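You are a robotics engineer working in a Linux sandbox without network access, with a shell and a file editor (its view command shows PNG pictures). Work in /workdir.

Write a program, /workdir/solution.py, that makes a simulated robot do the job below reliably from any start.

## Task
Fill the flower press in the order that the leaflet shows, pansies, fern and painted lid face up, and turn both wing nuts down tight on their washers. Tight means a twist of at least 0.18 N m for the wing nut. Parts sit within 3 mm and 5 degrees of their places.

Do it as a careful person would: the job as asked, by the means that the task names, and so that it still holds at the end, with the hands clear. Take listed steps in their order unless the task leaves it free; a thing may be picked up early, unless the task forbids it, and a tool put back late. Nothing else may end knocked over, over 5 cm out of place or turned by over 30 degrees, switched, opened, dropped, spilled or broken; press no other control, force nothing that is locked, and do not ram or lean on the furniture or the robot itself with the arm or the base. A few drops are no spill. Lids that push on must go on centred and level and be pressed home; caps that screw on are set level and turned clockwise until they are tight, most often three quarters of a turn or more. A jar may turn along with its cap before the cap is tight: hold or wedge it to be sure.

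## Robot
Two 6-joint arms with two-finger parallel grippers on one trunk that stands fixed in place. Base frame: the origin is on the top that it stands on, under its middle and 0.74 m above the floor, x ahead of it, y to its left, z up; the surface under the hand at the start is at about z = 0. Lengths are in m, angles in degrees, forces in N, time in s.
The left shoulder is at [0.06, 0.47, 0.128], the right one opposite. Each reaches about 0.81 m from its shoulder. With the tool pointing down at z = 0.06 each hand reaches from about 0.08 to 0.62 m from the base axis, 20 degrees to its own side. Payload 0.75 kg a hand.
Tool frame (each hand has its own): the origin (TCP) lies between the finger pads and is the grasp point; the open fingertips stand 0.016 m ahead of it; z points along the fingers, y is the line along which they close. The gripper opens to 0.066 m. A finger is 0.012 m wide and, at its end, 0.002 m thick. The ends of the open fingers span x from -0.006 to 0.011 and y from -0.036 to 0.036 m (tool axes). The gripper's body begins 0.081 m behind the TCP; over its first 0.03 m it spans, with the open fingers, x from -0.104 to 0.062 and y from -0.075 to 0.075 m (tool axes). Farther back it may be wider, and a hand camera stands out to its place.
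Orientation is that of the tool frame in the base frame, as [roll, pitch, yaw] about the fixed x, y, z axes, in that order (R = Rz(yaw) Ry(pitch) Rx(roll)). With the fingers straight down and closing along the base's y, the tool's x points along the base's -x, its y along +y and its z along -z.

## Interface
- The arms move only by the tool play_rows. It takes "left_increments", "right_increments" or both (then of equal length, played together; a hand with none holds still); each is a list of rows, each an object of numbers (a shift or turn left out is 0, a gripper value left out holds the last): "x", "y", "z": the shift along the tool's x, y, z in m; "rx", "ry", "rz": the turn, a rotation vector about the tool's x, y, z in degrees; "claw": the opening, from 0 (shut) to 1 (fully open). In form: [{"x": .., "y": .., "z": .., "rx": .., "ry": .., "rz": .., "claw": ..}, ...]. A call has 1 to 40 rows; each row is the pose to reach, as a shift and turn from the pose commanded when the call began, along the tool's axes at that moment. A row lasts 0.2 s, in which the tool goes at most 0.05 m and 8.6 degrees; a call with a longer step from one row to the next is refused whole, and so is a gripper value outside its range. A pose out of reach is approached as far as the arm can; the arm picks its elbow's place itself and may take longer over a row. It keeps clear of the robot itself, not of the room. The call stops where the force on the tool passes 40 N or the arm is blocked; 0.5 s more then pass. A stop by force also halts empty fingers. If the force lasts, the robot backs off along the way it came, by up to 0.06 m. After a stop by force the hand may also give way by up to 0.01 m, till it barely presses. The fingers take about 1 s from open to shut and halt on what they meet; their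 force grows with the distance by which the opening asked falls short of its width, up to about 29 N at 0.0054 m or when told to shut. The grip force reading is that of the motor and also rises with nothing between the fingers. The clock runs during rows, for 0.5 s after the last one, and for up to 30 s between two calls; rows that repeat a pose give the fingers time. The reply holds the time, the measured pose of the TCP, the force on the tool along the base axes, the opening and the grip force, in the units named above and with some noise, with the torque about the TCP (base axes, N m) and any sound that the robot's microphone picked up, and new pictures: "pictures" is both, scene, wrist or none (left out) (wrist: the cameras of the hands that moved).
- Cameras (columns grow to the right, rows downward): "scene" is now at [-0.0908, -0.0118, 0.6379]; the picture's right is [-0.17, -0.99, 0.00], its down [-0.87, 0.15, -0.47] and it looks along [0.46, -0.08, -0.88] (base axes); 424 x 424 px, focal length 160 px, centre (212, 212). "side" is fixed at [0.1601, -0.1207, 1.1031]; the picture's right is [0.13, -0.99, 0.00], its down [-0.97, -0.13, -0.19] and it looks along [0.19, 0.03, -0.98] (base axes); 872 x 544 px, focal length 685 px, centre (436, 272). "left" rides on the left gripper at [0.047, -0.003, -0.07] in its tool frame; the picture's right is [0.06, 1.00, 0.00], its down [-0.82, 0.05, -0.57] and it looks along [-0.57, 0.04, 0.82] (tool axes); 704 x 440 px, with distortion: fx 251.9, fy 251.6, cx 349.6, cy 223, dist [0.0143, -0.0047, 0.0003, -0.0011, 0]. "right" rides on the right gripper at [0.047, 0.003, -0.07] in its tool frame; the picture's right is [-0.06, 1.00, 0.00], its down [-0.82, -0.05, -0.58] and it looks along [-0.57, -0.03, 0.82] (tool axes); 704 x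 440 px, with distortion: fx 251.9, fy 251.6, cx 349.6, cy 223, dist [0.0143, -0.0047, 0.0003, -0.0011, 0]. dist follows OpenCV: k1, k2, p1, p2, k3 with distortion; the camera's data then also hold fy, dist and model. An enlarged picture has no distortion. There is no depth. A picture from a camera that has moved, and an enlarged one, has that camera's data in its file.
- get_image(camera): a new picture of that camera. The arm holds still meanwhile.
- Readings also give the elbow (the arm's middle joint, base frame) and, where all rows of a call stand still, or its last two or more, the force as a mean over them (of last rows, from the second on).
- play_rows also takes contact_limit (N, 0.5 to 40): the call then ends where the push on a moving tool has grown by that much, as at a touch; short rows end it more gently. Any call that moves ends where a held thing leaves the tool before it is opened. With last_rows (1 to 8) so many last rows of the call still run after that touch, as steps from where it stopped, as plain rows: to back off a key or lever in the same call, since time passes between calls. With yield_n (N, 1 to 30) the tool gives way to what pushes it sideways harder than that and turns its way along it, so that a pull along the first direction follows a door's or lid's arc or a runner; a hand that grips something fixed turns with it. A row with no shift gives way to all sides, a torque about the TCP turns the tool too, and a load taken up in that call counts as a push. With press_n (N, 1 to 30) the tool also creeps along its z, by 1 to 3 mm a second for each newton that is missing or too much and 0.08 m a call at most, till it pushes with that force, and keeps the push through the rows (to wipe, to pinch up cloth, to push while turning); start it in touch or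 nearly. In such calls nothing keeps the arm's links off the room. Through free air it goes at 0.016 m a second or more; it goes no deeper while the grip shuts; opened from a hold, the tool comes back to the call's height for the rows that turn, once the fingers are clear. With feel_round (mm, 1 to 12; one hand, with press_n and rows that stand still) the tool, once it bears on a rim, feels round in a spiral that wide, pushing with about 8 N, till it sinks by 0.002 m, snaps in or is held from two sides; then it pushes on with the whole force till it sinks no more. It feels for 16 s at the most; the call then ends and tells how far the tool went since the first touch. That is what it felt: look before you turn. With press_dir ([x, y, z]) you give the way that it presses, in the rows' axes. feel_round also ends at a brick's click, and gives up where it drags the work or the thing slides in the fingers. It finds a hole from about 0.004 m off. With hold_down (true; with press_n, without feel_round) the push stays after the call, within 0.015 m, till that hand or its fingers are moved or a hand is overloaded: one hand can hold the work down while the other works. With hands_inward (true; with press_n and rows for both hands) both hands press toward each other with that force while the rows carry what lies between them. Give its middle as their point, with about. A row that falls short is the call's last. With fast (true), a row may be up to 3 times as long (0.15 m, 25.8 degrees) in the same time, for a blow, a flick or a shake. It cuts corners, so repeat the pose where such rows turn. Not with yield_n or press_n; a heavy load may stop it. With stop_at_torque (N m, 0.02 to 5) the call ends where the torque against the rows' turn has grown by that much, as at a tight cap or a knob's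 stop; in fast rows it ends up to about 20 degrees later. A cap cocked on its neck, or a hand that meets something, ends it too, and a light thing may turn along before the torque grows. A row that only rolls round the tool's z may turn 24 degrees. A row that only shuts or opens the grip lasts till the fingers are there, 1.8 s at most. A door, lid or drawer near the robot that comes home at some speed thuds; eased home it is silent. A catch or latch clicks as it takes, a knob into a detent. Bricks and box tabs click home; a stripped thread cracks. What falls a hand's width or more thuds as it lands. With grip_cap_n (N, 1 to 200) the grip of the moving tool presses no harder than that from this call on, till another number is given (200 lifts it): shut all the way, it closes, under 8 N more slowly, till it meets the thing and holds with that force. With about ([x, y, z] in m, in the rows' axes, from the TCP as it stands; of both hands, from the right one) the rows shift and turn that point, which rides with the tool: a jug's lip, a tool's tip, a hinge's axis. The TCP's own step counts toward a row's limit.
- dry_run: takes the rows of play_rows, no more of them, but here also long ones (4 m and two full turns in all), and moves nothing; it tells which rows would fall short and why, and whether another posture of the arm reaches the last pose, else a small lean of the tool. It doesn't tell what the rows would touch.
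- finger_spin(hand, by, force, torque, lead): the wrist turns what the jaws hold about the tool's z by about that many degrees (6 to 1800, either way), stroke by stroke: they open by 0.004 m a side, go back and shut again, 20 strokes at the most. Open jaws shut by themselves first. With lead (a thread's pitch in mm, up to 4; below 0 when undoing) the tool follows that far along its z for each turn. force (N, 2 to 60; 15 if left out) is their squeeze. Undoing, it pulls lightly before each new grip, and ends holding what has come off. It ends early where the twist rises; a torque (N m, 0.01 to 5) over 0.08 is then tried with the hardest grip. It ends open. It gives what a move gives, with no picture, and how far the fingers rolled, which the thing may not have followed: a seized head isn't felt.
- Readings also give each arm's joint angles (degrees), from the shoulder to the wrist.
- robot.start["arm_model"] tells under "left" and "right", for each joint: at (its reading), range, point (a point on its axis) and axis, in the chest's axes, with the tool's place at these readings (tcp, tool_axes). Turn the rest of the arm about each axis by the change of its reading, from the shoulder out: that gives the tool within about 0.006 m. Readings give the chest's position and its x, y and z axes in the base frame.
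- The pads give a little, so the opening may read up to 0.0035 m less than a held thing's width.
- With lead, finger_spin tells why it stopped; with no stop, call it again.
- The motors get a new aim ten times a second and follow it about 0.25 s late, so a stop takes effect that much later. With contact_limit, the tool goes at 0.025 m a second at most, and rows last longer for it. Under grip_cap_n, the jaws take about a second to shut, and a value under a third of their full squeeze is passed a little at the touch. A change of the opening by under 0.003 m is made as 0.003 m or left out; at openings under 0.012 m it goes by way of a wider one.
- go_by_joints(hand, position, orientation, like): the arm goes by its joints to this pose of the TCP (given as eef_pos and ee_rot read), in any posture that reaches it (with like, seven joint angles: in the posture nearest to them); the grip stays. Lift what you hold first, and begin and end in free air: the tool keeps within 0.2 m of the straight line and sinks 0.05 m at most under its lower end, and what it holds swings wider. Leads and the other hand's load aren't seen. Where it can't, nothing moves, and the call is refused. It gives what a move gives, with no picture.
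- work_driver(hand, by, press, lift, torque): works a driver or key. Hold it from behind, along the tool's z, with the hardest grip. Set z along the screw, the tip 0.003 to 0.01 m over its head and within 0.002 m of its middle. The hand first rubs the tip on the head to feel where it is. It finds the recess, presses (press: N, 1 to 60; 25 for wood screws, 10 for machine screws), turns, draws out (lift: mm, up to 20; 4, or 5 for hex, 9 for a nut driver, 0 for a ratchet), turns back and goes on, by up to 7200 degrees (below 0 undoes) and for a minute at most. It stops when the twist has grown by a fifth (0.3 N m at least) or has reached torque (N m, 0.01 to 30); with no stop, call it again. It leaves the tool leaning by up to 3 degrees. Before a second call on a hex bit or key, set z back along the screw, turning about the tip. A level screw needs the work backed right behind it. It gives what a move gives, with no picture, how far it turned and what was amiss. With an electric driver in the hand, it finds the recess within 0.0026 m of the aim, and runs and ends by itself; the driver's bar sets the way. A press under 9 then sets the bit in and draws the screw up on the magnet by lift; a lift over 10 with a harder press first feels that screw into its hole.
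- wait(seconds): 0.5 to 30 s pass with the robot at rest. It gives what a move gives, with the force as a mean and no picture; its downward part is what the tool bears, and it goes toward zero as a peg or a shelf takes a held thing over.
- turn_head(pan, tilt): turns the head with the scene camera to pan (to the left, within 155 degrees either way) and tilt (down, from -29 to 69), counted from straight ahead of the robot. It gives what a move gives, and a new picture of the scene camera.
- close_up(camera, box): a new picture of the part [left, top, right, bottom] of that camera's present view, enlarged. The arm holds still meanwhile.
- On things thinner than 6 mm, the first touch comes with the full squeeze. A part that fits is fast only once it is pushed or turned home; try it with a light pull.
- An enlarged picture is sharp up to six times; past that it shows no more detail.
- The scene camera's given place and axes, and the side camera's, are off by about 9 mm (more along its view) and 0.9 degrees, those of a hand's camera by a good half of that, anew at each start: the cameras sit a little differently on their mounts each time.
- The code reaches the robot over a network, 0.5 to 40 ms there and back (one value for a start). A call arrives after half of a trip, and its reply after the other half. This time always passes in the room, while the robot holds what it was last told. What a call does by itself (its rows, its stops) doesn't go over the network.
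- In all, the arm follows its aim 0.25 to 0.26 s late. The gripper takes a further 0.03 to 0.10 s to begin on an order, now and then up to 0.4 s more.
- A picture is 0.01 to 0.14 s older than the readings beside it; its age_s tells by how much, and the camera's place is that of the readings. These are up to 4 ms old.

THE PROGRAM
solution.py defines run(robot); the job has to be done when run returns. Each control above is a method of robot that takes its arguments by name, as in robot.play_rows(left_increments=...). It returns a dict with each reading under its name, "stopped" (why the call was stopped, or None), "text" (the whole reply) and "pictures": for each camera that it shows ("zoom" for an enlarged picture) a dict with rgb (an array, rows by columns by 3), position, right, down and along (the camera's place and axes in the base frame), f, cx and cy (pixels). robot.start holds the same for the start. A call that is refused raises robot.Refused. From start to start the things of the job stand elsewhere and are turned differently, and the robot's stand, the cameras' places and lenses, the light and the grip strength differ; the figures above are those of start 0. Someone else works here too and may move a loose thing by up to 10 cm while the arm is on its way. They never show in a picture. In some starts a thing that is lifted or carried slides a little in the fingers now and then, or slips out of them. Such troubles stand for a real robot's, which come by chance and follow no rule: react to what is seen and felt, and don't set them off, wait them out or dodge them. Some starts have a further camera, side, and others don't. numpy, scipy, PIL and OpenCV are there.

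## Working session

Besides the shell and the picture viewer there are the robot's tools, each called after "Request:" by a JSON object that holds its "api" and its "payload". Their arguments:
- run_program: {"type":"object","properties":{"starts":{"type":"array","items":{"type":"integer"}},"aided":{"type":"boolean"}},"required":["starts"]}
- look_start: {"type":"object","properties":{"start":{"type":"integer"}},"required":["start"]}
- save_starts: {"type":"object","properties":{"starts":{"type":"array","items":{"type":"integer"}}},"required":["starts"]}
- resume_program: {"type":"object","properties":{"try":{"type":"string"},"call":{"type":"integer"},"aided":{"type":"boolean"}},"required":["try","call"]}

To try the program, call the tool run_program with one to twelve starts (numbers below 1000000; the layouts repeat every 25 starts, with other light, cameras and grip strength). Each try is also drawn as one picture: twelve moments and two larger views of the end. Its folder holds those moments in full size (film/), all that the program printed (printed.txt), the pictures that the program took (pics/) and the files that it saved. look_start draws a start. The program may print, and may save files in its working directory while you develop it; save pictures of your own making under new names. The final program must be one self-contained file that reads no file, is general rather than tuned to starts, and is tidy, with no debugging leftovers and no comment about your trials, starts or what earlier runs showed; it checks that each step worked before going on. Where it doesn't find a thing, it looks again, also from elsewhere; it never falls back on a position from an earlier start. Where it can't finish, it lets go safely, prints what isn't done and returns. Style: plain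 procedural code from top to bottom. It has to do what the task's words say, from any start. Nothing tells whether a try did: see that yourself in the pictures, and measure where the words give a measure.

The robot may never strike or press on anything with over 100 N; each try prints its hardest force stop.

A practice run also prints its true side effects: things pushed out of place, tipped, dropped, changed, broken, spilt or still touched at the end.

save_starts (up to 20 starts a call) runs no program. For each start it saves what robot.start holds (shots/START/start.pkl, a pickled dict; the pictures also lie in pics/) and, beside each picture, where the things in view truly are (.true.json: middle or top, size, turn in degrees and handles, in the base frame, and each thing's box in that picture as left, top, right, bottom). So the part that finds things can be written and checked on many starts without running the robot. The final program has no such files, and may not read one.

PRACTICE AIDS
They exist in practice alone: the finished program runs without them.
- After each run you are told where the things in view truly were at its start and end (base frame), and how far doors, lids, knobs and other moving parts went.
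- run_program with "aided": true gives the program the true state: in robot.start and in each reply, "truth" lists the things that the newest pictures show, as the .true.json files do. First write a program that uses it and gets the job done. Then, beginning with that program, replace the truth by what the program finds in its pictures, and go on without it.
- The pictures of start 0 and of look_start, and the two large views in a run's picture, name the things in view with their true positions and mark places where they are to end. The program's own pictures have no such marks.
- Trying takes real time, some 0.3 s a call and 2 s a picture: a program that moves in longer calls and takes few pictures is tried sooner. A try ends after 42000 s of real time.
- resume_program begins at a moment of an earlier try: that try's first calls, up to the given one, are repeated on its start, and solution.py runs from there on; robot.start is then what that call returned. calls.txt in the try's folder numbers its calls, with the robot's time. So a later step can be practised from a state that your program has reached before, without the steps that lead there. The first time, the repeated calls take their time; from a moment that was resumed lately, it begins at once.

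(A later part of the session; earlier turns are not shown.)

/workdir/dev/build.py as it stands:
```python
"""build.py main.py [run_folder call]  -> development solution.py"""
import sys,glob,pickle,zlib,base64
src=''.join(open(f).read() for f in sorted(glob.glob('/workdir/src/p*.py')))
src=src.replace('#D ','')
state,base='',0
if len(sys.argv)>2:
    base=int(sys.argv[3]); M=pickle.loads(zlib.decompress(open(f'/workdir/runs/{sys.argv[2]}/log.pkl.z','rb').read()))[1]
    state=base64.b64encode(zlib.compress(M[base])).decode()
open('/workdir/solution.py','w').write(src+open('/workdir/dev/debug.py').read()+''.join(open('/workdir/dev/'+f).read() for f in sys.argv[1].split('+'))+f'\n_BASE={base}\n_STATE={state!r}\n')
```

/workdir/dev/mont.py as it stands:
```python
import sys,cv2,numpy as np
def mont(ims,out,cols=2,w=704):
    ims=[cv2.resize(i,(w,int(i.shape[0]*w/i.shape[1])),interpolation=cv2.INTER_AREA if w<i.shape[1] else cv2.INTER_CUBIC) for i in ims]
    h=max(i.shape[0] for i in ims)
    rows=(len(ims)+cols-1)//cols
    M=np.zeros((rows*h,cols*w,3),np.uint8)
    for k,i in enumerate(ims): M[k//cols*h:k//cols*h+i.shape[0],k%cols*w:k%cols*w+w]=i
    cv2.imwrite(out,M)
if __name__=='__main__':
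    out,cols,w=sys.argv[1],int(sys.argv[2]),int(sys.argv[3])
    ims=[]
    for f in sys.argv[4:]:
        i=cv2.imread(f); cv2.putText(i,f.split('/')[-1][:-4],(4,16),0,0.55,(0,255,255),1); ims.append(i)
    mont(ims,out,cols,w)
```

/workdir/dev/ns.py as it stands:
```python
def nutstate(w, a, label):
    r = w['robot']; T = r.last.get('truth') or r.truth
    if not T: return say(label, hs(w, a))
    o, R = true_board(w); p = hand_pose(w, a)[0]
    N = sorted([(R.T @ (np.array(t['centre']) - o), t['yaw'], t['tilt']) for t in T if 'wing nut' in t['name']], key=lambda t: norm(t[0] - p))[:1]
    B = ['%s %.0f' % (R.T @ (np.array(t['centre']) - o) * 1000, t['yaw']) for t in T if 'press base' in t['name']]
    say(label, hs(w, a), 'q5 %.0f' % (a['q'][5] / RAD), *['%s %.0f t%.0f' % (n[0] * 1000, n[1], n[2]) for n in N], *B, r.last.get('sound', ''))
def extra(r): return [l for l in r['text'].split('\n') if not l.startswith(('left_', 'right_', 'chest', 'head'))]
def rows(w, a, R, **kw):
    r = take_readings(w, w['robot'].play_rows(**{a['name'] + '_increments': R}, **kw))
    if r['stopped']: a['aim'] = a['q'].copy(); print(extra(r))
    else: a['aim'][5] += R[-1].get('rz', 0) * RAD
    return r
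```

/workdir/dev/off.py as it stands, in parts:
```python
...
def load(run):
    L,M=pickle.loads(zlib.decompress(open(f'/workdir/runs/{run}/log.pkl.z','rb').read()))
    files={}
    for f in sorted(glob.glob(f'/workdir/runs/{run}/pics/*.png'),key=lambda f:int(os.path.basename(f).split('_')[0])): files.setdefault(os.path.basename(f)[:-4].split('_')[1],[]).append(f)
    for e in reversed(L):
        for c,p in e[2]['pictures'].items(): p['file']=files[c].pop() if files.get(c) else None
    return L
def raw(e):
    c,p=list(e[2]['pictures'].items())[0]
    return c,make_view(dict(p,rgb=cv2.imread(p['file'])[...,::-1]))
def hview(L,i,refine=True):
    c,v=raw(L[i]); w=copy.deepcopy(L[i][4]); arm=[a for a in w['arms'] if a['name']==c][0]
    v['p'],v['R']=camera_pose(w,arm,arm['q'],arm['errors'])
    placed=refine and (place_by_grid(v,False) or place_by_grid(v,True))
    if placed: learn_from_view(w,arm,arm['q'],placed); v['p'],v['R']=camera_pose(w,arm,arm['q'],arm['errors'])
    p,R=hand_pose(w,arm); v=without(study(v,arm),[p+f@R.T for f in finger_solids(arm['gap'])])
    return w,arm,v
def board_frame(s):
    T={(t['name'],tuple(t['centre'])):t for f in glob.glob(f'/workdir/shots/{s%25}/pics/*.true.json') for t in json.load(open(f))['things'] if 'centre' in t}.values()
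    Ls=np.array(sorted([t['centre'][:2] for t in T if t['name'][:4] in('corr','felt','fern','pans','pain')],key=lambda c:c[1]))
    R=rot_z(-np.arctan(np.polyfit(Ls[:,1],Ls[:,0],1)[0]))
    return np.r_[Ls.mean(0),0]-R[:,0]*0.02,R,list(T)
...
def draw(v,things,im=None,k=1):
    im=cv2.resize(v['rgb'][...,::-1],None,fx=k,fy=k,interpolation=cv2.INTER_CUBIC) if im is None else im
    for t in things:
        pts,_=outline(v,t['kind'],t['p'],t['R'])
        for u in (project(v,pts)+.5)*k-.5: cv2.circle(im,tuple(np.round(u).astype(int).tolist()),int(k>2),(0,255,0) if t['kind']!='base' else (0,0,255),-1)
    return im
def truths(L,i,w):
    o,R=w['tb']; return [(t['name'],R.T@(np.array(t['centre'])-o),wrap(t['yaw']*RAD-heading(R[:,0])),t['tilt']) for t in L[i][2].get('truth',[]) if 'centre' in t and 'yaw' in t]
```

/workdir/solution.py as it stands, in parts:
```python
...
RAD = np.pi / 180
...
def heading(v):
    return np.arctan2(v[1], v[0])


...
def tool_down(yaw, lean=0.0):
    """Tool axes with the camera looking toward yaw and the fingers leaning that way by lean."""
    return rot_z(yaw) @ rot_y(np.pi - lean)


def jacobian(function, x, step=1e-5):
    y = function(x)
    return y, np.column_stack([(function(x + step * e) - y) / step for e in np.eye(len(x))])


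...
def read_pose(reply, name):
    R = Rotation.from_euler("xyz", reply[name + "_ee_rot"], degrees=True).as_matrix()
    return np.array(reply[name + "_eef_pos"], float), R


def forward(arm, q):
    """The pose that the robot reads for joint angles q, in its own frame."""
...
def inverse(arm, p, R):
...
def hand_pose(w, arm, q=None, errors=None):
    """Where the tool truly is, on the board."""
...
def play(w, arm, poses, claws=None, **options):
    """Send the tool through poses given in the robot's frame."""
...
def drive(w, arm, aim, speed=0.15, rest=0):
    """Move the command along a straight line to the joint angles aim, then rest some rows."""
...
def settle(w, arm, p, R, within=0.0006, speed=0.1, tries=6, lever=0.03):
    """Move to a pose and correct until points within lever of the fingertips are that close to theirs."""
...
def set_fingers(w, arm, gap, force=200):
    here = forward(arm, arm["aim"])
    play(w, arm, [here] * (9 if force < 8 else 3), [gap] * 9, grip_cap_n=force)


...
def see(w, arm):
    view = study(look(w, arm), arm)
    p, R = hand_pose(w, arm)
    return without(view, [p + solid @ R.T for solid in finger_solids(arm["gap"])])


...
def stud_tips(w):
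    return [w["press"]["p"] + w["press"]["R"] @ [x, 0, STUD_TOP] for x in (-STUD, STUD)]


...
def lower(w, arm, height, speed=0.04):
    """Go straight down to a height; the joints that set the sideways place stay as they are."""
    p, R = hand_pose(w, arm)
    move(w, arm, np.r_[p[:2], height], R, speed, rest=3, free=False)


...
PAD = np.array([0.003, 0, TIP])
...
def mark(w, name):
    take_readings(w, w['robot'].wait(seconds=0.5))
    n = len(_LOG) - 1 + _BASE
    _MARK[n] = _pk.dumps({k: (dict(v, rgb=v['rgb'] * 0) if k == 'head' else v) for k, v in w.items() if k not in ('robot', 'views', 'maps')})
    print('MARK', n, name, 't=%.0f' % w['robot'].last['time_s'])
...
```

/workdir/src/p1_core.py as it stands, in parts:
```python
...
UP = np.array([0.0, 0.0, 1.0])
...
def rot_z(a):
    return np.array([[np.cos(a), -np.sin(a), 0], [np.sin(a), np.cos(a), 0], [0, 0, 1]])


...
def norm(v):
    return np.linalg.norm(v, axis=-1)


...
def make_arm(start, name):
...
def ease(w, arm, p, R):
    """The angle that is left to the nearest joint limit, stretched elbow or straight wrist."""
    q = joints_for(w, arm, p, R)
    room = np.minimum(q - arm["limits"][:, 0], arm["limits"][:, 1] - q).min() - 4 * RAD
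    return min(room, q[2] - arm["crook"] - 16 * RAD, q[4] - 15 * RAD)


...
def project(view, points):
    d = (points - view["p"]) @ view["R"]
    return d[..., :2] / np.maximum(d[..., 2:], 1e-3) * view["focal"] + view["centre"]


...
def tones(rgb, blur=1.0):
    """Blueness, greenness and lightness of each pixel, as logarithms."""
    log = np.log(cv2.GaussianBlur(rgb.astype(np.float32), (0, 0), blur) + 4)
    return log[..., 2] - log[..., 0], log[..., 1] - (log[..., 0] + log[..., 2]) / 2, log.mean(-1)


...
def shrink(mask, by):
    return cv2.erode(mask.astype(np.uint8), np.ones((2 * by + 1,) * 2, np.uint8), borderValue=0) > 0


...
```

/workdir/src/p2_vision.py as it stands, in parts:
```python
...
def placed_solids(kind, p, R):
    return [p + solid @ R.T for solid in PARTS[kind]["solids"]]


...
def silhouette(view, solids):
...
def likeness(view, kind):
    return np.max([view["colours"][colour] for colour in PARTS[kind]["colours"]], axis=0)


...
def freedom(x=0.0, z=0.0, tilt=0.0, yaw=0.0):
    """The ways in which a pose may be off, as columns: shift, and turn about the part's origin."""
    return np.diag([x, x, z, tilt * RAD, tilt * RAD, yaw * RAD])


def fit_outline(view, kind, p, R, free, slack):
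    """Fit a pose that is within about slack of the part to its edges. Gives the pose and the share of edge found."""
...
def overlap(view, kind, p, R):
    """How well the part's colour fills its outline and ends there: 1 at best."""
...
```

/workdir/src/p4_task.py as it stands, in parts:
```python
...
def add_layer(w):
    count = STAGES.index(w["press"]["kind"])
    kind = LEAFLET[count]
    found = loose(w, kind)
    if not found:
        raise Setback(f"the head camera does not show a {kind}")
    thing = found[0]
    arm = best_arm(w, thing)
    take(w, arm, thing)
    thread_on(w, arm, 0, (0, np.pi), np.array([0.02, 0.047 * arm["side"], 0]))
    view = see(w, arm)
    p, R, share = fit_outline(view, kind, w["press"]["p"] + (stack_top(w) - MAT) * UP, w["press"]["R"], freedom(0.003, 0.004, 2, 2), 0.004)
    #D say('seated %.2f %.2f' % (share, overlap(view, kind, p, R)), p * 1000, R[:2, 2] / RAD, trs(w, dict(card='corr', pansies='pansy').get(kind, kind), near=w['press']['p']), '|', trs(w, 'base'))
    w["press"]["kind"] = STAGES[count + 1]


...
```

Request:
{"api": "resume_program", "payload": {"try": "023_start4", "call": 531, "aided": true}}

```text
start 4: the program ran to its end; ended at 984 s after 51 calls; force stops 1, the hardest at 40 N; side effects: press base is still touched; press card1 is still touched; press nut2 is still touched; picture: runs/024_start4/film.png
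truly, at the start (base frame, m): flower press base middle [0.435, -0.114, 0.05], turned -56.0 degrees; corrugated card middle [0.373, 0.04, 0.023], turned -179.0 degrees; pansy blotter middle [0.378, -0.356, 0.023], turned -179.0 degrees; felt pad middle [0.377, -0.272, 0.023], turned -179.0 degrees; corrugated card middle [0.371, 0.208, 0.023], turned -179.0 degrees; fern blotter middle [0.372, 0.124, 0.023], turned -179.0 degrees; felt pad middle [0.37, 0.292, 0.023], turned -179.0 degrees; corrugated card middle [0.381, -0.524, 0.023], turned -179.0 degrees; painted press lid middle [0.38, -0.44, 0.027], turned -179.0 degrees; thick washer middle [0.284, -0.022, 0.023], turned 91.0 degrees; thick washer middle [0.287, -0.212, 0.023], turned 91.0 degrees; wing nut middle [0.195, -0.116, 0.02], turned 2.0 degrees; wing nut middle [0.206, 0.017, 0.02], turned 20.0 degrees; flower press project board middle [0.355, -0.116, 0.011], turned -89.0 degrees; flower press leaflet middle [0.675, -0.099, 0.133], turned -92.0 degrees; red cloth weight middle [0.663, 0.238, 0.05], turned 90.0 degrees
truly, at the end (base frame, m): flower press base middle [0.203, -0.005, 0.05], turned -88.0 degrees; corrugated card middle [0.204, -0.006, 0.032], turned 91.0 degrees; pansy blotter middle [0.204, -0.006, 0.036], turned -89.0 degrees; felt pad middle [0.204, -0.004, 0.04], turned -89.0 degrees; corrugated card middle [0.204, -0.006, 0.044], turned -89.0 degrees; fern blotter middle [0.204, -0.006, 0.048], turned -88.0 degrees; felt pad middle [0.204, -0.006, 0.052], turned 92.0 degrees; corrugated card middle [0.204, -0.006, 0.056], turned -88.0 degrees; painted press lid middle [0.202, -0.006, 0.064], turned -88.0 degrees; thick washer middle [0.2, 0.076, 0.071], turned -148.0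 degrees; thick washer middle [0.205, -0.085, 0.072], turned -179.0 degrees; wing nut middle [0.224, -0.216, 0.023], turned 70.0 degrees; wing nut middle [0.2, 0.075, 0.083], turned -133.0 degrees; flower press project board middle [0.355, -0.116, 0.011], turned -89.0 degrees
d in row 10 (left hand): the torque grew by the amount asked; the commanded pose is now the measured one
['time_s: 971.0', "left joints allow a turn about the tool's z of: [70.0, -280.0]", 'stops so far: 1, the hardest at 40 N', 'stopped in row 10 (left hand): the torque grew by the amount asked; the commanded pose is now the measured one']
  [570] stroke 12 l p[-142.   194.4   89.5] yaw-173.9 z[-0.5  0.6] gap20.0 gf2.0 F[-0.3  1.9 -0.3] T[-0.18, -0.03, 0.01] q5 105 [-144.7  190.2   83. ] -124 t0 [-145.8  111.2   50. ] -89 
  [572] stop l p[-141.8  194.5   89.2] yaw-173.2 z[-0.5  0.5] gap19.6 gf4.6 F[ 2.5 -3.6  2. ] T[0.27, 0.05, 0.0] q5 104 [-144.7  190.2   83. ] -124 t0 [-145.8  111.2   50. ] -89 
  [573] more l p[-141.6  194.6   89.2] yaw-178.8 z[-0.4  0.6] gap19.8 gf5.2 F[-0.7  1.6  0.2] T[-0.25, -0.13, 0.13] q5 110 [-145.7  191.2   83. ] -126 t0 [-145.8  111.2   50. ] -89 
  [574] more l p[-141.5  194.5   89.3] yaw175.6 z[-0.4  0.5] gap20.4 gf6.0 F[-2.3  7.   0. ] T[-0.37, -0.07, 0.17] q5 115 [-145.7  191.2   83. ] -129 t0 [-145.8  111.2   50. ] -89 
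  [575] more l p[-141.3  194.2   89.6] yaw169.4 z[-0.4  0.6] gap20.6 gf9.2 F[-1.7  7.1  0.2] T[-0.48, -0.06, 0.14] q5 122 [-146.7  191.3   83. ] -131 t0 [-146.8  111.2   50. ] -89 
  [576] more l p[-141.   194.1   89.7] yaw163.8 z[-0.3  0.5] gap20.8 gf10.2 F[0.9 4.1 0.2] T[-0.17, 0.05, 0.2] q5 127 [-147.7  191.3   83. ] -131 t0 [-146.8  111.2   50. ] -89 
  [577] more l p[-141.   193.8   89.7] yaw157.4 z[-0.3  0.4] gap21.2 gf10.3 F[ 1.8 -0.6  0.4] T[0.07, 0.15, 0.17] q5 134 [-148.7  191.3   83. ] -131 t0 [-147.8  111.3   50. ] -89 
  [578] more l p[-141.   193.4   89.7] yaw151.3 z[-0.3  0.3] gap21.2 gf13.8 F[ 2.3 -1.9 -1. ] T[0.03, 0.11, 0.18] q5 140 [-150.7  192.3   83. ] -131 t1 [-148.8  112.3   50. ] -89 
  [579] more l p[-140.3  192.3   89.6] yaw145.2 z[-0.4 -0.1] gap20.8 gf11.1 F[ 3.9 -7.5  0.3] T[0.22, 0.02, 0.16] q5 146 [-150.7  192.3   83. ] -131 t1 [-149.8  112.3   50. ] -88 
  [580] STOPPED stopped in row 3 (left hand): the held thing left the tool; the commanded pose is now the measured one
['time_s: 982.8', "left joints allow a turn about the tool's z of: [20.0, -320.0]", 'stops so far: 1, the hardest at 40 N', 'stopped in row 3 (left hand): the held thing left the tool; the commanded pose is now the measured one']
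  [580] more l p[-141.3  191.9   90. ] yaw139.2 z[-0.5 -0.1] gap19.8 gf0.7 F[-0.9 -0.3 -1.5] T[0.14, -0.04, -0.01] q5 152 [-152.7  193.3   83. ] -133 t1 [-150.7  113.3   50. ] -88
```

```bash
cd /workdir && head -14 runs/024_start4/printed.txt | cut -c1-260; python3 - <<'EOF'
exec(open('/workdir/dev/off.py').read())
L=load('024_start4'); ims=[]
for i in (572,582):
    im=raw(L[i-531])[1]['rgb'][130:330,250:450,::-1]; ims.append(cv2.resize(im,None,fx=3,fy=3,interpolation=cv2.INTER_CUBIC))
mont(ims,'/workdir/pics/a1.png',2,600)
EOF
```

```text
  [538] STOPPED stopped in row 1 (left hand): the force on the tool passed its limit at 40 N (the readings are from after the stop); the commanded pose is now the measured one
  [560] stroke 9 l p[-144.9  191.3   89. ] yaw171.8 z[-0.6  0. ] gap17.8 gf0.3 F[-0.5  1.7  1.5] T[-0.19, -0.03, 0.09] q5 119 [-144.7  191.2   84. ] 29 t0 [-144.8  111.2   50. ] -90 
  [563] stroke 10 l p[-145.3  191.6   89.2] yaw171.1 z[-0.7  0.2] gap19.8 gf0.0 F[ 1.2 -0.1  1.2] T[0.11, 0.06, 0.02] q5 120 [-144.7  191.2   83. ] -152 t0 [-144.8  111.2   50. ] -90 
  [566] stroke 11 l p[-146.   191.2   90.1] yaw171.7 z[-0.9 -0. ] gap19.2 gf0.6 F[-1.   0.7  0.3] T[-0.25, -0.07, 0.08] q5 119 [-144.7  191.2   83. ] 34 t0 [-144.8  111.2   50. ] -90 
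MARK 568 stroke t=966
  [570] STOPPED stopped in row 10 (left hand): the torque grew by the amount asked; the commanded pose is now the measured one
['time_s: 971.0', "left joints allow a turn about the tool's z of: [70.0, -280.0]", 'stops so far: 1, the hardest at 40 N', 'stopped in row 10 (left hand): the torque grew by the amount asked; the commanded pose is now the measured one']
  [570] stroke 12 l p[-142.   194.4   89.5] yaw-173.9 z[-0.5  0.6] gap20.0 gf2.0 F[-0.3  1.9 -0.3] T[-0.18, -0.03, 0.01] q5 105 [-144.7  190.2   83. ] -124 t0 [-145.8  111.2   50. ] -89 
  [572] stop l p[-141.8  194.5   89.2] yaw-173.2 z[-0.5  0.5] gap19.6 gf4.6 F[ 2.5 -3.6  2. ] T[0.27, 0.05, 0.0] q5 104 [-144.7  190.2   83. ] -124 t0 [-145.8  111.2   50. ] -89 
  [573] more l p[-141.6  194.6   89.2] yaw-178.8 z[-0.4  0.6] gap19.8 gf5.2 F[-0.7  1.6  0.2] T[-0.25, -0.13, 0.13] q5 110 [-145.7  191.2   83. ] -126 t0 [-145.8  111.2   50. ] -89 
  [574] more l p[-141.5  194.5   89.3] yaw175.6 z[-0.4  0.5] gap20.4 gf6.0 F[-2.3  7.   0. ] T[-0.37, -0.07, 0.17] q5 115 [-145.7  191.2   83. ] -129 t0 [-145.8  111.2   50. ] -89 
  [575] more l p[-141.3  194.2   89.6] yaw169.4 z[-0.4  0.6] gap20.6 gf9.2 F[-1.7  7.1  0.2] T[-0.48, -0.06, 0.14] q5 122 [-146.7  191.3   83. ] -131 t0 [-146.8  111.2   50. ] -89 
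  [576] more l p[-141.   194.1   89.7] yaw163.8 z[-0.3  0.5] gap20.8 gf10.2 F[0.9 4.1 0.2] T[-0.17, 0.05, 0.2] q5 127 [-147.7  191.3   83. ] -131 t0 [-146.8  111.2   50. ] -89 
  [577] more l p[-141.   193.8   89.7] yaw157.4 z[-0.3  0.4] gap21.2 gf10.3 F[ 1.8 -0.6  0.4] T[0.07, 0.15, 0.17] q5 134 [-148.7  191.3   83. ] -131 t0 [-147.8  111.3   50. ] -89 
```

View /workdir/pics/a1.png

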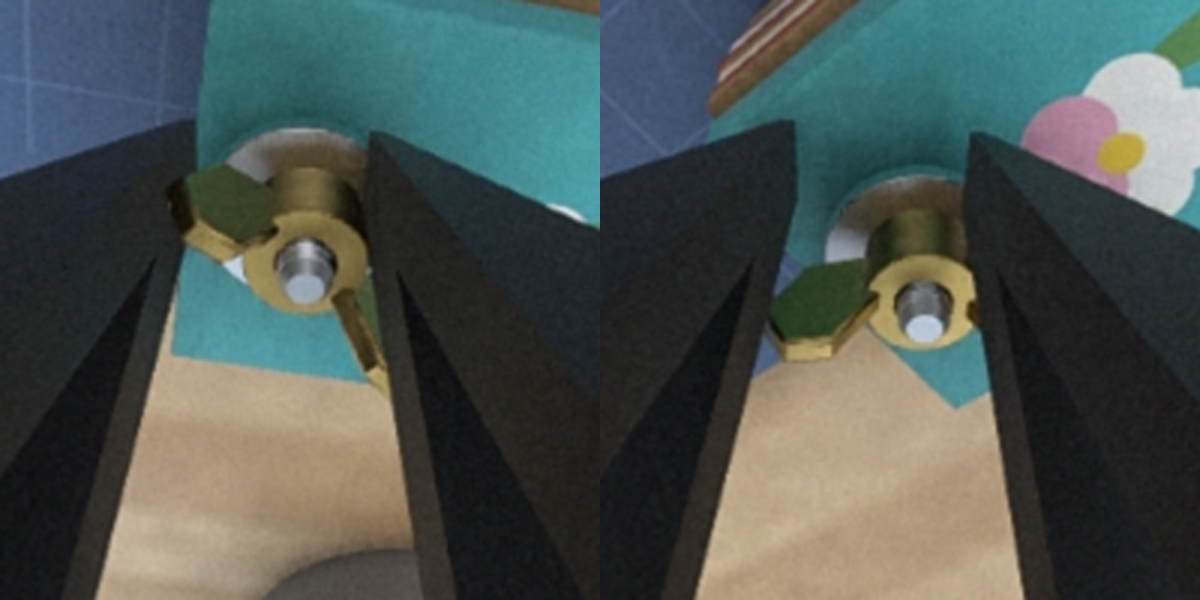

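```bash
cd /workdir && cat > dev/e11.py <<'EOF'
def twist_aims(w, arm, angles):
    def spot(q):
        p, R = hand_pose(w, arm, q)
        return (p + R @ PAD)[:2]
    aims, q = [], arm['q'].copy()
    for angle in angles:
        q[5] = arm['q'][5] + angle
        miss, J = jacobian(spot, q)
        q[3:5] -= np.linalg.solve(J[:, 3:5], miss - spot(arm['q']))
        aims.append(arm['aim'] + q - arm['q'])
    return aims
def main(w, resumed):
    a, b = w['arms']
    set_fingers(w, a, 0.019)
    r = rows(w, a, [dict(rz=float(z)) for z in np.r_[np.arange(1, 11) * 22.2, 222]], stop_at_torque=0.1); nutstate(w, a, 'stroke')
    yaw = heading(-hand_pose(w, a)[1][:, 0]) + 45 * RAD + np.pi
    set_fingers(w, a, 0.05)
    tip = stud_tips(w)[1]
    R = tool_down(yaw)
    settle(w, a, np.r_[tip[:2], 0.097] - R @ [0.003, 0, 0], R, lever=0); lower(w, a, 0.091)
    drive(w, a, a['q'] + a['lag'].mean(0), rest=2)
    see(w, a); nutstate(w, a, 'ready'); mark(w, 'final')
    set_fingers(w, a, 0, 200); nutstate(w, a, 'shut')
    for k in range(16):
        r = play(w, a, [forward(a, q) for q in twist_aims(w, a, np.array([6, 6, 6, 6]) * RAD)]); nutstate(w, a, 'more')
        if k in (6, 11): see(w, a)
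        if r['stopped']: break
    see(w, a)
EOF
python3 dev/build.py ns.py+e11.py 024_start4 568 && python3 -m py_compile solution.py
```

```text
(no output)
```

Request:
{"api": "resume_program", "payload": {"try": "024_start4", "call": 568, "aided": true}}

```text
start 4: the program ran to its end; ended at 1020 s after 38 calls; force stops 1, the hardest at 40 N; side effects: press base is still touched; press card1 is still touched; press nut2 is still touched; picture: runs/025_start4/film.png
truly, at the start (base frame, m): flower press base middle [0.435, -0.114, 0.05], turned -56.0 degrees; corrugated card middle [0.373, 0.04, 0.023], turned -179.0 degrees; pansy blotter middle [0.378, -0.356, 0.023], turned -179.0 degrees; felt pad middle [0.377, -0.272, 0.023], turned -179.0 degrees; corrugated card middle [0.371, 0.208, 0.023], turned -179.0 degrees; fern blotter middle [0.372, 0.124, 0.023], turned -179.0 degrees; felt pad middle [0.37, 0.292, 0.023], turned -179.0 degrees; corrugated card middle [0.381, -0.524, 0.023], turned -179.0 degrees; painted press lid middle [0.38, -0.44, 0.027], turned -179.0 degrees; thick washer middle [0.284, -0.022, 0.023], turned 91.0 degrees; thick washer middle [0.287, -0.212, 0.023], turned 91.0 degrees; wing nut middle [0.195, -0.116, 0.02], turned 2.0 degrees; wing nut middle [0.206, 0.017, 0.02], turned 20.0 degrees; flower press project board middle [0.355, -0.116, 0.011], turned -89.0 degrees; flower press leaflet middle [0.675, -0.099, 0.133], turned -92.0 degrees; red cloth weight middle [0.663, 0.238, 0.05], turned 90.0 degrees
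truly, at the end (base frame, m): flower press base middle [0.213, -0.009, 0.05], turned -91.0 degrees; corrugated card middle [0.213, -0.01, 0.032], turned 88.0 degrees; pansy blotter middle [0.213, -0.01, 0.036], turned -92.0 degrees; felt pad middle [0.214, -0.008, 0.04], turned -92.0 degrees; corrugated card middle [0.214, -0.01, 0.044], turned -92.0 degrees; fern blotter middle [0.214, -0.01, 0.048], turned -92.0 degrees; felt pad middle [0.214, -0.01, 0.052], turned 88.0 degrees; painted press lid middle [0.212, -0.01, 0.064], turned -91.0 degrees; thick washer middle [0.215, 0.072, 0.071], turned -151.0 degrees; thick washer middle [0.21, -0.089, 0.071], turned 178.0 degrees; wing nut middle [0.224, -0.216, 0.023], turned 70.0 degrees; wing nut middle [0.215, 0.071, 0.083], turned -167.0 degrees; flower press project board middle [0.355, -0.116, 0.011], turned -89.0 degrees
[-142.8  189.8   95.9] yaw64.2 z[ 0.2 -1. ] gap12.8 gf23.0 F[-3.2  7.5  0.2] T[-0.33, -0.13, 0.04] q5 -134 [-142.7  190.2   84. ] -109 t0 [-143.8  110.2   50. ] -90 
  [588] more l p[-143.   189.4   96.1] yaw58.0 z[ 0.2 -1. ] gap12.4 gf23.2 F[-2.2  3.9  0. ] T[-0.26, -0.04, -0.01] q5 -127 [-141.7  190.2   84. ] -109 t0 [-143.8  110.2   51. ] -90 
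  [589] more l p[-143.2  189.    96.2] yaw52.6 z[ 0.4 -1.1] gap12.0 gf22.9 F[ 0.  -2.6  0. ] T[0.31, 0.3, 0.08] q5 -122 [-141.7  190.2   84. ] -109 t0 [-143.8  110.2   51. ] -90 
  [590] more l p[-142.8  189.    96.3] yaw46.7 z[ 0.4 -1.1] gap12.2 gf23.1 F[-1.8  2.8  1.3] T[-0.1, -0.04, 0.16] q5 -116 [-141.7  190.2   84. ] -110 t0 [-142.8  110.2   51. ] -90 
  [591] more l p[-142.5  189.1   96.4] yaw41.3 z[ 0.4 -1.1] gap12.4 gf23.1 F[-1.5  2.5 -0.3] T[0.07, 0.24, 0.24] q5 -111 [-140.7  190.2   84. ] -115 t0 [-142.8  110.2   51. ] -91 
  [594] more l p[-142.2  189.1   96.6] yaw35.2 z[ 0.5 -1.1] gap12.4 gf23.3 F[ 0.6 -3.1  0.1] T[0.32, 0.34, 0.24] q5 -105 [-140.7  190.2   84. ] -121 t0 [-142.8  110.2   51. ] -91 
  [595] more l p[-141.8  188.9   96.4] yaw29.1 z[ 0.5 -1.1] gap12.4 gf23.5 F[-1.3 -1.4 -0.3] T[0.58, 0.06, 0.27] q5 -99 [-139.7  190.2   84. ] -127 t0 [-141.8  110.2   51. ] -91 
  [596] more l p[-141.3  188.8   96.4] yaw23.4 z[ 0.5 -1.2] gap12.4 gf23.2 F[-1.1  3.9  0. ] T[0.2, 0.19, 0.31] q5 -93 [-139.7  189.2   84. ] -133 t0 [-141.8  110.2   51. ] -91 
  [597] more l p[-141.1  189.    96.4] yaw17.3 z[ 0.6 -1.2] gap12.4 gf23.1 F[-1.6  5.6  0.6] T[0.13, 0.24, 0.32] q5 -87 [-138.7  189.1   84. ] -139 t0 [-141.8  110.2   51. ] -91 
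  [598] more l p[-140.7  189.1   95.9] yaw11.5 z[ 0.6 -1.3] gap12.4 gf23.3 F[ 0.5 -1.9  2.1] T[0.55, 0.22, 0.28] q5 -81 [-138.7  189.1   83. ] -144 t0 [-140.8  109.2   50. ] -91 
  [601] more l p[-140.2  189.5   95.3] yaw5.3 z[ 0.6 -1.3] gap12.4 gf22.9 F[-1.5  7.3  0.2] T[0.03, -0.08, 0.26] q5 -75 [-137.7  189.1   83. ] -150 t0 [-140.8  109.2   50. ] -91 
  [602] more l p[-140.   189.5   95.4] yaw-0.8 z[ 0.7 -1.3] gap12.4 gf23.3 F[-0.5  3.8 -0.1] T[0.17, -0.05, 0.3] q5 -68 [-137.7  189.1   83. ] -156 t0 [-140.8  109.2   50. ] -91 
  [603] more l p[-139.8  189.6   95.4] yaw-6.6 z[ 0.7 -1.4] gap12.4 gf23.0 F[ 1.7 -0.4  1.9] T[0.53, 0.2, 0.32] q5 -63 [-137.7  189.1   83. ] -161 t0 [-140.8  109.2   50. ] -91 
  [604] more l p[-139.6  189.7   95.4] yaw-12.1 z[ 0.8 -1.4] gap12.6 gf23.0 F[-0.5  3.  -0.5] T[0.46, 0.19, 0.35] q5 -57 [-137.7  189.1   83. ] -166 t0 [-140.8  109.2   50. ] -91
```

```bash
cd /workdir && head -12 runs/025_start4/printed.txt | cut -c1-230
```

```text
  [570] STOPPED stopped in row 9 (left hand): the torque grew by the amount asked; the commanded pose is now the measured one
['time_s: 970.2', "left joints allow a turn about the tool's z of: [100.0, -250.0]", 'stops so far: 1, the hardest at 40 N', 'stopped in row 9 (left hand): the torque grew by the amount asked; the commanded pose is now the measure
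  [570] stroke l p[-145.4  191.8   89.4] yaw-143.8 z[-0.7  0. ] gap17.8 gf0.0 F[-0.1  1.1 -0.5] T[-0.1, -0.03, -0.01] q5 75 [-144.7  191.2   83. ] -108 t0 [-144.8  111.2   50. ] -90 
  [582] ready l p[-143.2  190.7   94.3] yaw82.0 z[ 0.2 -0.7] gap49.8 gf0.1 F[-0.8  2.1 -2.1] T[-0.01, 0.02, 0.0] q5 -151 [-144.7  191.2   83. ] -108 t0 [-144.8  111.2   50. ] -90 
MARK 583 final t=993
  [584] shut l p[-143.3  190.2   94.8] yaw82.0 z[ 0.2 -0.9] gap12.6 gf22.4 F[ 0.4 -1.2  0.1] T[0.21, 0.09, 0.02] q5 -151 [-143.7  190.2   83. ] -109 t0 [-144.8  110.2   50. ] -90 
  [585] more l p[-143.   190.    95.4] yaw76.4 z[ 0.2 -1. ] gap12.8 gf22.8 F[-0.7  1.4 -0.2] T[-0.13, -0.11, 0.06] q5 -146 [-142.7  190.2   83. ] -109 t0 [-143.8  110.2   50. ] -90 
  [586] more l p[-143.   189.9   95.6] yaw70.5 z[ 0.2 -1. ] gap13.0 gf23.1 F[-2.6  2.3  0.1] T[-0.17, -0.1, 0.04] q5 -140 [-142.7  190.2   83. ] -109 t0 [-143.8  110.2   50. ] -90 
  [587] more l p[-142.8  189.8   95.9] yaw64.2 z[ 0.2 -1. ] gap12.8 gf23.0 F[-3.2  7.5  0.2] T[-0.33, -0.13, 0.04] q5 -134 [-142.7  190.2   84. ] -109 t0 [-143.8  110.2   50. ] -90 
  [588] more l p[-143.   189.4   96.1] yaw58.0 z[ 0.2 -1. ] gap12.4 gf23.2 F[-2.2  3.9  0. ] T[-0.26, -0.04, -0.01] q5 -127 [-141.7  190.2   84. ] -109 t0 [-143.8  110.2   51. ] -90 
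  [589] more l p[-143.2  189.    96.2] yaw52.6 z[ 0.4 -1.1] gap12.0 gf22.9 F[ 0.  -2.6  0. ] T[0.31, 0.3, 0.08] q5 -122 [-141.7  190.2   84. ] -109 t0 [-143.8  110.2   51. ] -90 
  [590] more l p[-142.8  189.    96.3] yaw46.7 z[ 0.4 -1.1] gap12.2 gf23.1 F[-1.8  2.8  1.3] T[-0.1, -0.04, 0.16] q5 -116 [-141.7  190.2   84. ] -110 t0 [-142.8  110.2   51. ] -90 
```

```bash
cd /workdir && python3 - <<'EOF'
exec(open('/workdir/dev/off.py').read())
L=load('025_start4'); w=L[582-568][4]; a=w['arms'][0]
print(a['lag']/RAD*10)
for i in range(571,584):
    e=L[i-568]; q=inverse(a,*read_pose(e[2],'left')); print(i,e[0],e[3][:4],hand_pose(w,a,q)[0]*1000,q/RAD)
EOF
cat > dev/e11.py <<'EOF'
def main(w, resumed):
    a, b = w['arms']
    tip = stud_tips(w)[1]
    R = tool_down(heading(-hand_pose(w, a)[1][:, 0]))
    settle(w, a, np.r_[tip[:2], 0.097] - R @ [0.002, 0, 0], R, lever=0); lower(w, a, 0.092)
    see(w, a); nutstate(w, a, 'ready'); mark(w, 'final')
    set_fingers(w, a, 0, 200); nutstate(w, a, 'shut')
    r = rows(w, a, [dict(rz=float(z)) for z in np.arange(1, 31) * 5], stop_at_torque=0.25); nutstate(w, a, 'turned')
    see(w, a); nutstate(w, a, 'rest')
    for k in range(12):
        if a['q'][5] > 160 * RAD: break
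        r = rows(w, a, [dict(rz=float(z)) for z in (5, 10, 15, 15, 15)]); nutstate(w, a, 'more')
        if r['stopped']: break
    see(w, a)
EOF
python3 dev/build.py ns.py+e11.py 025_start4 583 && python3 -m py_compile solution.py
```

```text
[[ -0.8 -18.2  -7.5  -2.4  -1.1  -2. ]
 [  1.7   6.4  -1.    0.7   1.6   3.8]]
571 play_rows ['play', 'set_fingers', 'main', 'run'] [-145.4  191.8   89.4] [-70.1  17.   94.3   0.1  68.2  74.3]
572 play_rows ['play', 'drive', 'step_joints', 'move'] [-145.6  193.    92.3] [-70.2  16.6  94.3   0.5  68.6 -38.3]
573 play_rows ['play', 'drive', 'step_joints', 'move'] [-146.5  194.5  103.3] [ -70.4   15.2   94.2    0.8   69.5 -150.9]
574 play_rows ['play', 'drive', 'step_joints', 'move'] [-146.4  194.5  103.7] [ -70.3   15.1   94.2    0.7   69.5 -150.8]
575 play_rows ['play', 'drive', 'step_joints', 'move'] [-144.5  193.8  102.7] [ -70.2   15.2   94.3    0.9   69.  -151.1]
576 play_rows ['play', 'drive', 'step_joints', 'move'] [-144.8  193.7  101.5] [ -70.2   15.4   94.3    0.8   69.  -151.1]
577 play_rows ['play', 'drive', 'step_joints', 'move'] [-144.5  193.5  100.4] [ -70.2   15.6   94.2    0.8   69.  -151.1]
578 play_rows ['play', 'drive', 'step_joints', 'move'] [-144.4  194.    97.6] [ -70.1   15.9   94.3    0.8   68.9 -151. ]
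579 play_rows ['play', 'drive', 'step_joints', 'move'] [-143.4  191.5   93.3] [ -70.1   16.4   94.4    0.8   67.8 -151. ]
580 play_rows ['play', 'drive', 'main', 'run'] [-143.4  191.    93.7] [ -70.1   16.4   94.4    0.8   67.8 -151.4]
581 wait ['look', 'see', 'main', 'run'] [-143.3  190.9   94.3] [ -70.1   16.4   94.3    0.8   68.  -151.4]Traceback (most recent call last):
  File "<stdin>", line 5, in <module>
  File "<string>", line 105, in read_pose
KeyError: 'left_ee_rot'
```

Request:
{"api": "resume_program", "payload": {"try": "025_start4", "call": 583, "aided": true}}

```text
start 4: the program ran to its end; ended at 1030 s after 24 calls; force stops 0; side effects: press base is still touched; press card1 is still touched; picture: runs/026_start4/film.png
truly, at the start (base frame, m): flower press base middle [0.435, -0.114, 0.05], turned -56.0 degrees; corrugated card middle [0.373, 0.04, 0.023], turned -179.0 degrees; pansy blotter middle [0.378, -0.356, 0.023], turned -179.0 degrees; felt pad middle [0.377, -0.272, 0.023], turned -179.0 degrees; corrugated card middle [0.371, 0.208, 0.023], turned -179.0 degrees; fern blotter middle [0.372, 0.124, 0.023], turned -179.0 degrees; felt pad middle [0.37, 0.292, 0.023], turned -179.0 degrees; corrugated card middle [0.381, -0.524, 0.023], turned -179.0 degrees; painted press lid middle [0.38, -0.44, 0.027], turned -179.0 degrees; thick washer middle [0.284, -0.022, 0.023], turned 91.0 degrees; thick washer middle [0.287, -0.212, 0.023], turned 91.0 degrees; wing nut middle [0.195, -0.116, 0.02], turned 2.0 degrees; wing nut middle [0.206, 0.017, 0.02], turned 20.0 degrees; flower press project board middle [0.355, -0.116, 0.011], turned -89.0 degrees; flower press leaflet middle [0.675, -0.099, 0.133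], turned -92.0 degrees; red cloth weight middle [0.663, 0.238, 0.05], turned 90.0 degrees
truly, at the end (base frame, m): flower press base middle [0.206, -0.008, 0.05], turned -90.0 degrees; corrugated card middle [0.206, -0.009, 0.032], turned 89.0 degrees; pansy blotter middle [0.206, -0.009, 0.036], turned -91.0 degrees; felt pad middle [0.206, -0.007, 0.04], turned -91.0 degrees; corrugated card middle [0.206, -0.009, 0.044], turned -91.0 degrees; fern blotter middle [0.207, -0.009, 0.048], turned -90.0 degrees; felt pad middle [0.206, -0.009, 0.052], turned 90.0 degrees; corrugated card middle [0.206, -0.009, 0.056], turned -90.0 degrees; painted press lid middle [0.204, -0.009, 0.064], turned -90.0 degrees; thick washer middle [0.206, 0.072, 0.071], turned -150.0 degrees; thick washer middle [0.204, -0.088, 0.072], turned 179.0 degrees; wing nut middle [0.224, -0.216, 0.023], turned 70.0 degrees; wing nut middle [0.206, 0.072, 0.083], turned 120.0 degrees; flower press project board middle [0.355, -0.116, 0.011], turned -89.0 degrees
one']
  [593] turned l p[-143.3  192.1   91.3] yaw-9.4 z[-0. -0.] gap12.6 gf23.6 F[ 0.6  1.  -0.8] T[0.11, 0.02, -0.03] q5 -60 [-146.7  192.3   82. ] -158 t0 [-146.8  112.2   50. ] -90 
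  [595] rest l p[-143.1  192.    91.2] yaw-9.0 z[ 0. -0.] gap12.4 gf22.8 F[-0.3  0.9 -0.1] T[-0.1, -0.06, 0.07] q5 -60 [-145.7  192.2   83. ] -158 t0 [-146.8  112.2   50. ] -90 
  [596] more l p[-143.2  191.6   91.3] yaw-22.5 z[-0.1 -0.2] gap12.8 gf22.6 F[ 1.5 -4.8  4.5] T[0.21, 0.24, 0.33] q5 -47 [-145.7  192.2   83. ] -168 t0 [-146.8  112.2   50. ] -90 
  [597] more l p[-143.2  191.4   91.5] yaw-37.5 z[-0.1 -0.3] gap13.0 gf23.0 F[-1.2  3.7 -3.8] T[-0.54, -0.13, 0.35] q5 -32 [-145.7  192.2   83. ] 177 t0 [-146.8  112.2   50. ] -90 
  [598] more l p[-143.1  191.2   91.6] yaw-52.3 z[-0.  -0.3] gap13.2 gf23.3 F[-1.1  2.3 -3.5] T[-0.5, -0.13, 0.41] q5 -17 [-144.7  192.2   83. ] 163 t0 [-146.8  112.2   50. ] -90 
  [599] more l p[-143.1  191.    91.7] yaw-67.4 z[-0.1 -0.4] gap13.2 gf22.9 F[-1.2  2.9 -2.3] T[-0.48, -0.05, 0.41] q5 -2 [-144.7  193.2   83. ] 148 t0 [-146.7  113.2   50. ] -90 
  [600] more l p[-143.1  190.9   91.7] yaw-81.8 z[-0.1 -0.4] gap13.2 gf23.1 F[ 1.7 -4.7  0.3] T[0.03, 0.34, 0.5] q5 13 [-143.7  193.2   83. ] 134 t0 [-145.7  113.2   50. ] -91 
  [601] more l p[-143.1  190.9   91.6] yaw-96.2 z[-0.1 -0.4] gap13.2 gf23.1 F[ 0.4 -2.4 -0.4] T[-0.14, 0.36, 0.69] q5 27 [-143.7  193.2   83. ] 119 t0 [-145.7  113.2   50. ] -91 
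  [602] more l p[-139.4  191.9   91.9] yaw-108.2 z[-0.  -0.4] gap17.6 gf23.4 F[ 0.6  0.  -3.2] T[-0.22, 0.02, 1.34] q5 39 [-138.7  192.1   83. ] 117 t0 [-143.8  112.2   51. ] -94 
  [603] more l p[-135.7  195.    91.1] yaw-126.0 z[0.3 0.2] gap23.2 gf23.1 F[5.1 0.5 3.7] T[-0.15, 0.11, 0.62] q5 57 [-135.7  190.1   82. ] 116 t1 [-142.8  110.2   50. ] -95 
  [604] more l p[-132.8  197.    91.3] yaw-141.3 z[0.8 0.5] gap24.8 gf23.2 F[3.8 5.6 3.8] T[-0.28, -0.22, 0.42] q5 73 [-135.7  190.1   83. ] 116 t1 [-142.8  110.2   50. ] -95 
  [605] STOPPED stopped in row 4 (left hand): the held thing left the tool; the commanded pose is now the measured one
['time_s: 1028.9', "left joints allow a turn about the tool's z of: [80.0, -260.0]", 'stops so far: 1, the hardest at 40 N', 'stopped in row 4 (left hand): the held thing left the tool; the commanded pose is now the measured one']
  [605] more l p[-136.5  194.6   91.7] yaw-158.3 z[0.5 0.2] gap0.0 gf18.0 F[-0.4  0.9 -0.5] T[-0.03, -0.03, 0.01] q5 89 [-146.7  190.3   83. ] 120 t1 [-147.8  110.3   50. ] -90
```

```bash
cd /workdir && head -9 runs/026_start4/printed.txt | cut -c1-230
```

```text
  [590] ready l p[-144.9  192.8   92.6] yaw82.2 z[-0.2  0.3] gap49.8 gf0.0 F[-0.8 -0.8  3.9] T[0.32, -0.01, -0.05] q5 -152 [-144.7  191.2   83. ] -108 t0 [-144.8  111.2   50. ] -90 
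MARK 591 final t=1003
  [592] shut l p[-144.3  192.6   91.8] yaw82.3 z[0.  0.2] gap12.6 gf22.6 F[ 2.8 -5.3  8.9] T[0.31, 0.22, 0.04] q5 -152 [-144.7  191.2   83. ] -108 t0 [-145.8  111.2   50. ] -89 
  [593] STOPPED stopped in row 20 (left hand): the torque grew by the amount asked; the commanded pose is now the measured one
['time_s: 1012.4', "left joints allow a turn about the tool's z of: [230.0, -110.0]", 'stops so far: 1, the hardest at 40 N', 'stopped in row 20 (left hand): the torque grew by the amount asked; the commanded pose is now the measu
  [593] turned l p[-143.3  192.1   91.3] yaw-9.4 z[-0. -0.] gap12.6 gf23.6 F[ 0.6  1.  -0.8] T[0.11, 0.02, -0.03] q5 -60 [-146.7  192.3   82. ] -158 t0 [-146.8  112.2   50. ] -90 
  [595] rest l p[-143.1  192.    91.2] yaw-9.0 z[ 0. -0.] gap12.4 gf22.8 F[-0.3  0.9 -0.1] T[-0.1, -0.06, 0.07] q5 -60 [-145.7  192.2   83. ] -158 t0 [-146.8  112.2   50. ] -90 
  [596] more l p[-143.2  191.6   91.3] yaw-22.5 z[-0.1 -0.2] gap12.8 gf22.6 F[ 1.5 -4.8  4.5] T[0.21, 0.24, 0.33] q5 -47 [-145.7  192.2   83. ] -168 t0 [-146.8  112.2   50. ] -90 
  [597] more l p[-143.2  191.4   91.5] yaw-37.5 z[-0.1 -0.3] gap13.0 gf23.0 F[-1.2  3.7 -3.8] T[-0.54, -0.13, 0.35] q5 -32 [-145.7  192.2   83. ] 177 t0 [-146.8  112.2   50. ] -90 
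```

```bash
cd /workdir && cat > dev/t20.py <<'EOF'
exec(open('dev/off.py').read())
for s in range(25):
    st=pickle.load(open(f'shots/{s}/start.pkl','rb')); o,R,T=board_frame(s)
    w=dict(board=(o,R),arms=[make_arm(st,n) for n in('left','right')])
    def e(a,p,z): return ease(w,a,np.r_[p[:2],z],tool_down(0))/RAD
    B=lambda t:R.T@(np.array(t['centre'])-o)
    wa=sorted([B(t) for t in T if 'washer' in t['name']],key=lambda p:-p[1]); nu=sorted([B(t) for t in T if 'wing' in t['name']],key=lambda p:-p[1])
    y0=(R.T@(np.array([o[0]-0.145,0,0])-o))[1]
    L,Rr=w['arms']
    print(s,'o',np.round(o[:2]*1000),'yaw %.0f'%(heading(R[:,0])/RAD),'washL',['%.0f'%e(L,p,0.04) for p in wa],'washR',['%.0f'%e(Rr,p,0.04) for p in wa],'farstud %.0f %.0f'%(e(L,np.array([-0.145,y0-0.08]),0.11),e(Rr,np.array([-0.145,y0+0.08]),0.11)),'nuts',[(round(p[0]*1000),round((p[1]-y0)*1000)) for p in nu])
EOF
python3 dev/t20.py | tr -d "'"
```

```text
0 o [ 378. -141.] yaw 0 washL [14, -16] washR [33, 39] farstud -8 -8 nuts [(-121, -189), (-127, -259)]
1 o [375. -90.] yaw 0 washL [26, -16] washR [24, 41] farstud -6 -6 nuts [(-129, -11), (-140, -296)]
2 o [357. -95.] yaw -0 washL [27, -16] washR [27, 40] farstud 2 2 nuts [(-92, -87), (-132, -244)]
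3 o [378. -91.] yaw 0 washL [26, -16] washR [24, 41] farstud -8 -8 nuts [(-124, 196), (-162, 7)]
4 o [ 355. -116.] yaw 1 washL [23, -16] washR [32, 39] farstud 2 3 nuts [(-147, 17), (-160, -116)]
5 o [366. -95.] yaw -1 washL [26, -16] washR [26, 40] farstud -2 -3 nuts [(-151, -30), (-166, -180)]
6 o [ 355. -114.] yaw 1 washL [23, -16] washR [31, 39] farstud 2 3 nuts [(-139, -39), (-167, -221)]
7 o [ 377. -141.] yaw -0 washL [14, -16] washR [34, 39] farstud -7 -7 nuts [(-133, 2), (-158, -146)]
8 o [362. -15.] yaw 1 washL [40, -16] washR [-16, 44] farstud -0 0 nuts [(-106, -34), (-142, -259)]
9 o [372. -39.] yaw 1 washL [35, -16] washR [12, 45] farstud -5 -4 nuts [(-149, -111), (-117, -371)]
10 o [ 368. -111.] yaw 0 washL [23, -16] washR [29, 40] farstud -2 -2 nuts [(-118, 17), (-132, -198)]
11 o [ 375. -136.] yaw 1 washL [16, -16] washR [33, 39] farstud -6 -4 nuts [(-154, -24), (-150, -173)]
12 o [ 368. -104.] yaw 0 washL [24, -16] washR [28, 40] farstud -2 -2 nuts [(-127, -10), (-153, -290)]
13 o [ 337. -111.] yaw 3 washL [26, -16] washR [33, 38] farstud 7 9 nuts [(-129, -184), (-149, -243)]
14 o [ 377. -100.] yaw 1 washL [24, -16] washR [27, 41] farstud -7 -6 nuts [(-140, -238), (-103, -301)]
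15 o [380. -92.] yaw 0 washL [26, -16] washR [24, 41] farstud -10 -9 nuts [(-148, 77), (-65, -32)]
16 o [ 359. -149.] yaw 2 washL [14, -16] washR [37, 38] farstud 1 3 nuts [(-115, -3), (-108, -270)]
17 o [ 352. -105.] yaw 2 washL [26, -16] washR [31, 39] farstud 3 5 nuts [(-131, 159), (-153, -90)]
18 o [ 381. -146.] yaw 0 washL [11, -16] washR [34, 39] farstud -11 -11 nuts [(-127, -114), (-97, -191)]
19 o [355. -26.] yaw 1 washL [39, -16] washR [7, 45] farstud 2 3 nuts [(-128, -58), (-136, -246)]
20 o [ 379. -130.] yaw 0 washL [17, -16] washR [32, 39] farstud -8 -8 nuts [(-121, 122), (-164, -235)]
21 o [ 367. -148.] yaw 2 washL [13, -16] washR [36, 38] farstud -1 1 nuts [(-126, -7), (-143, -277)]
22 o [ 363. -112.] yaw 0 washL [23, -16] washR [30, 39] farstud -0 -0 nuts [(-129, -23), (-162, -186)]
23 o [350. -44.] yaw 3 washL [37, -16] washR [18, 43] farstud 3 5 nuts [(-97, 5), (-122, -204)]
24 o [377. -94.] yaw -1 washL [26, -16] washR [25, 41] farstud -7 -10 nuts [(-117, -46), (-127, -108)]
```

```bash
cd /workdir && cat > dev/t21.py <<'EOF'
exec(open('dev/off.py').read())
ims=[];i2=[]
for run,base,i,held in (('019_start4',475,489,0),('019_start4',475,501,1),('023_start4',518,530,0),('025_start4',568,582,0)):
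    L=load(run); w,arm,v=hview(L,i-base)
    hp=hand_pose(w,arm)[0]
    n,c,yaw,_=min([t for t in truths(L,i-base,w) if 'wing' in t[0]],key=lambda t:norm(t[1]-hp))
    p,R,sh=fit_outline(v,'nut',c-0.010*UP,rot_z(yaw+np.pi/2),freedom(0.002,0.002,0.3,5),0.003)
    print(i,(c-0.01*UP)*1000,p*1000,'%.2f %.2f'%(sh,overlap(v,'nut',p,R)))
    k=5; u=(project(v,c)*k).astype(int); h=int(0.024*252/norm(c-v['p'])*k)
    cut=lambda im:cv2.resize(im[u[1]-h:u[1]+h,u[0]-h:u[0]+h],(400,400))
    ims.append(cut(draw(v,[dict(kind='nut',p=p,R=R)],k=k)))
    i2.append(cut(cv2.resize((np.dstack([likeness(v,'nut')]*3)*255).astype(np.uint8),None,fx=k,fy=k)))
    ins=shrink(silhouette(v,placed_solids('nut',p,R)),2)
    print([np.round(np.percentile((t-m)[ins],[5,25,50,75,95]).astype(float),2).tolist() for t,m in zip(tones(v['rgb'],0.7),arm['mat'])])
mont(ims+i2,'pics/a1.png',4,380)
EOF
python3 dev/t21.py
```

```text
489 [-134.9  323.1   13. ] [-134.6  323.    12.9] 0.58 0.65
[[-1.36, -1.16, -1.04, -0.61, -0.44], [0.09, 0.12, 0.16, 0.19, 0.23], [-1.5, -0.7, -0.51, 0.08, 0.19]]
501 [-129.4  214.    99. ] [-128.8  213.7   99. ] 0.55 0.73
[[-1.31, -1.08, -0.89, -0.65, -0.52], [0.1, 0.14, 0.17, 0.2, 0.23], [-0.86, -0.71, -0.59, 0.01, 0.18]]
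530 [-146.7  191.3   79. ] [-145.8  191.6   79. ] 0.94 0.79
[[-1.59, -1.16, -1.11, -1.02, -0.49], [0.03, 0.19, 0.2, 0.22, 0.3], [-1.21, -0.48, -0.07, 0.09, 0.26]]
582 [-144.7  191.2   73. ] [-144.4  190.9   73.2] 0.83 0.70
[[-1.26, -1.18, -1.07, -0.81, -0.43], [0.02, 0.14, 0.19, 0.21, 0.26], [-0.55, -0.45, -0.32, -0.19, 0.14]]
```

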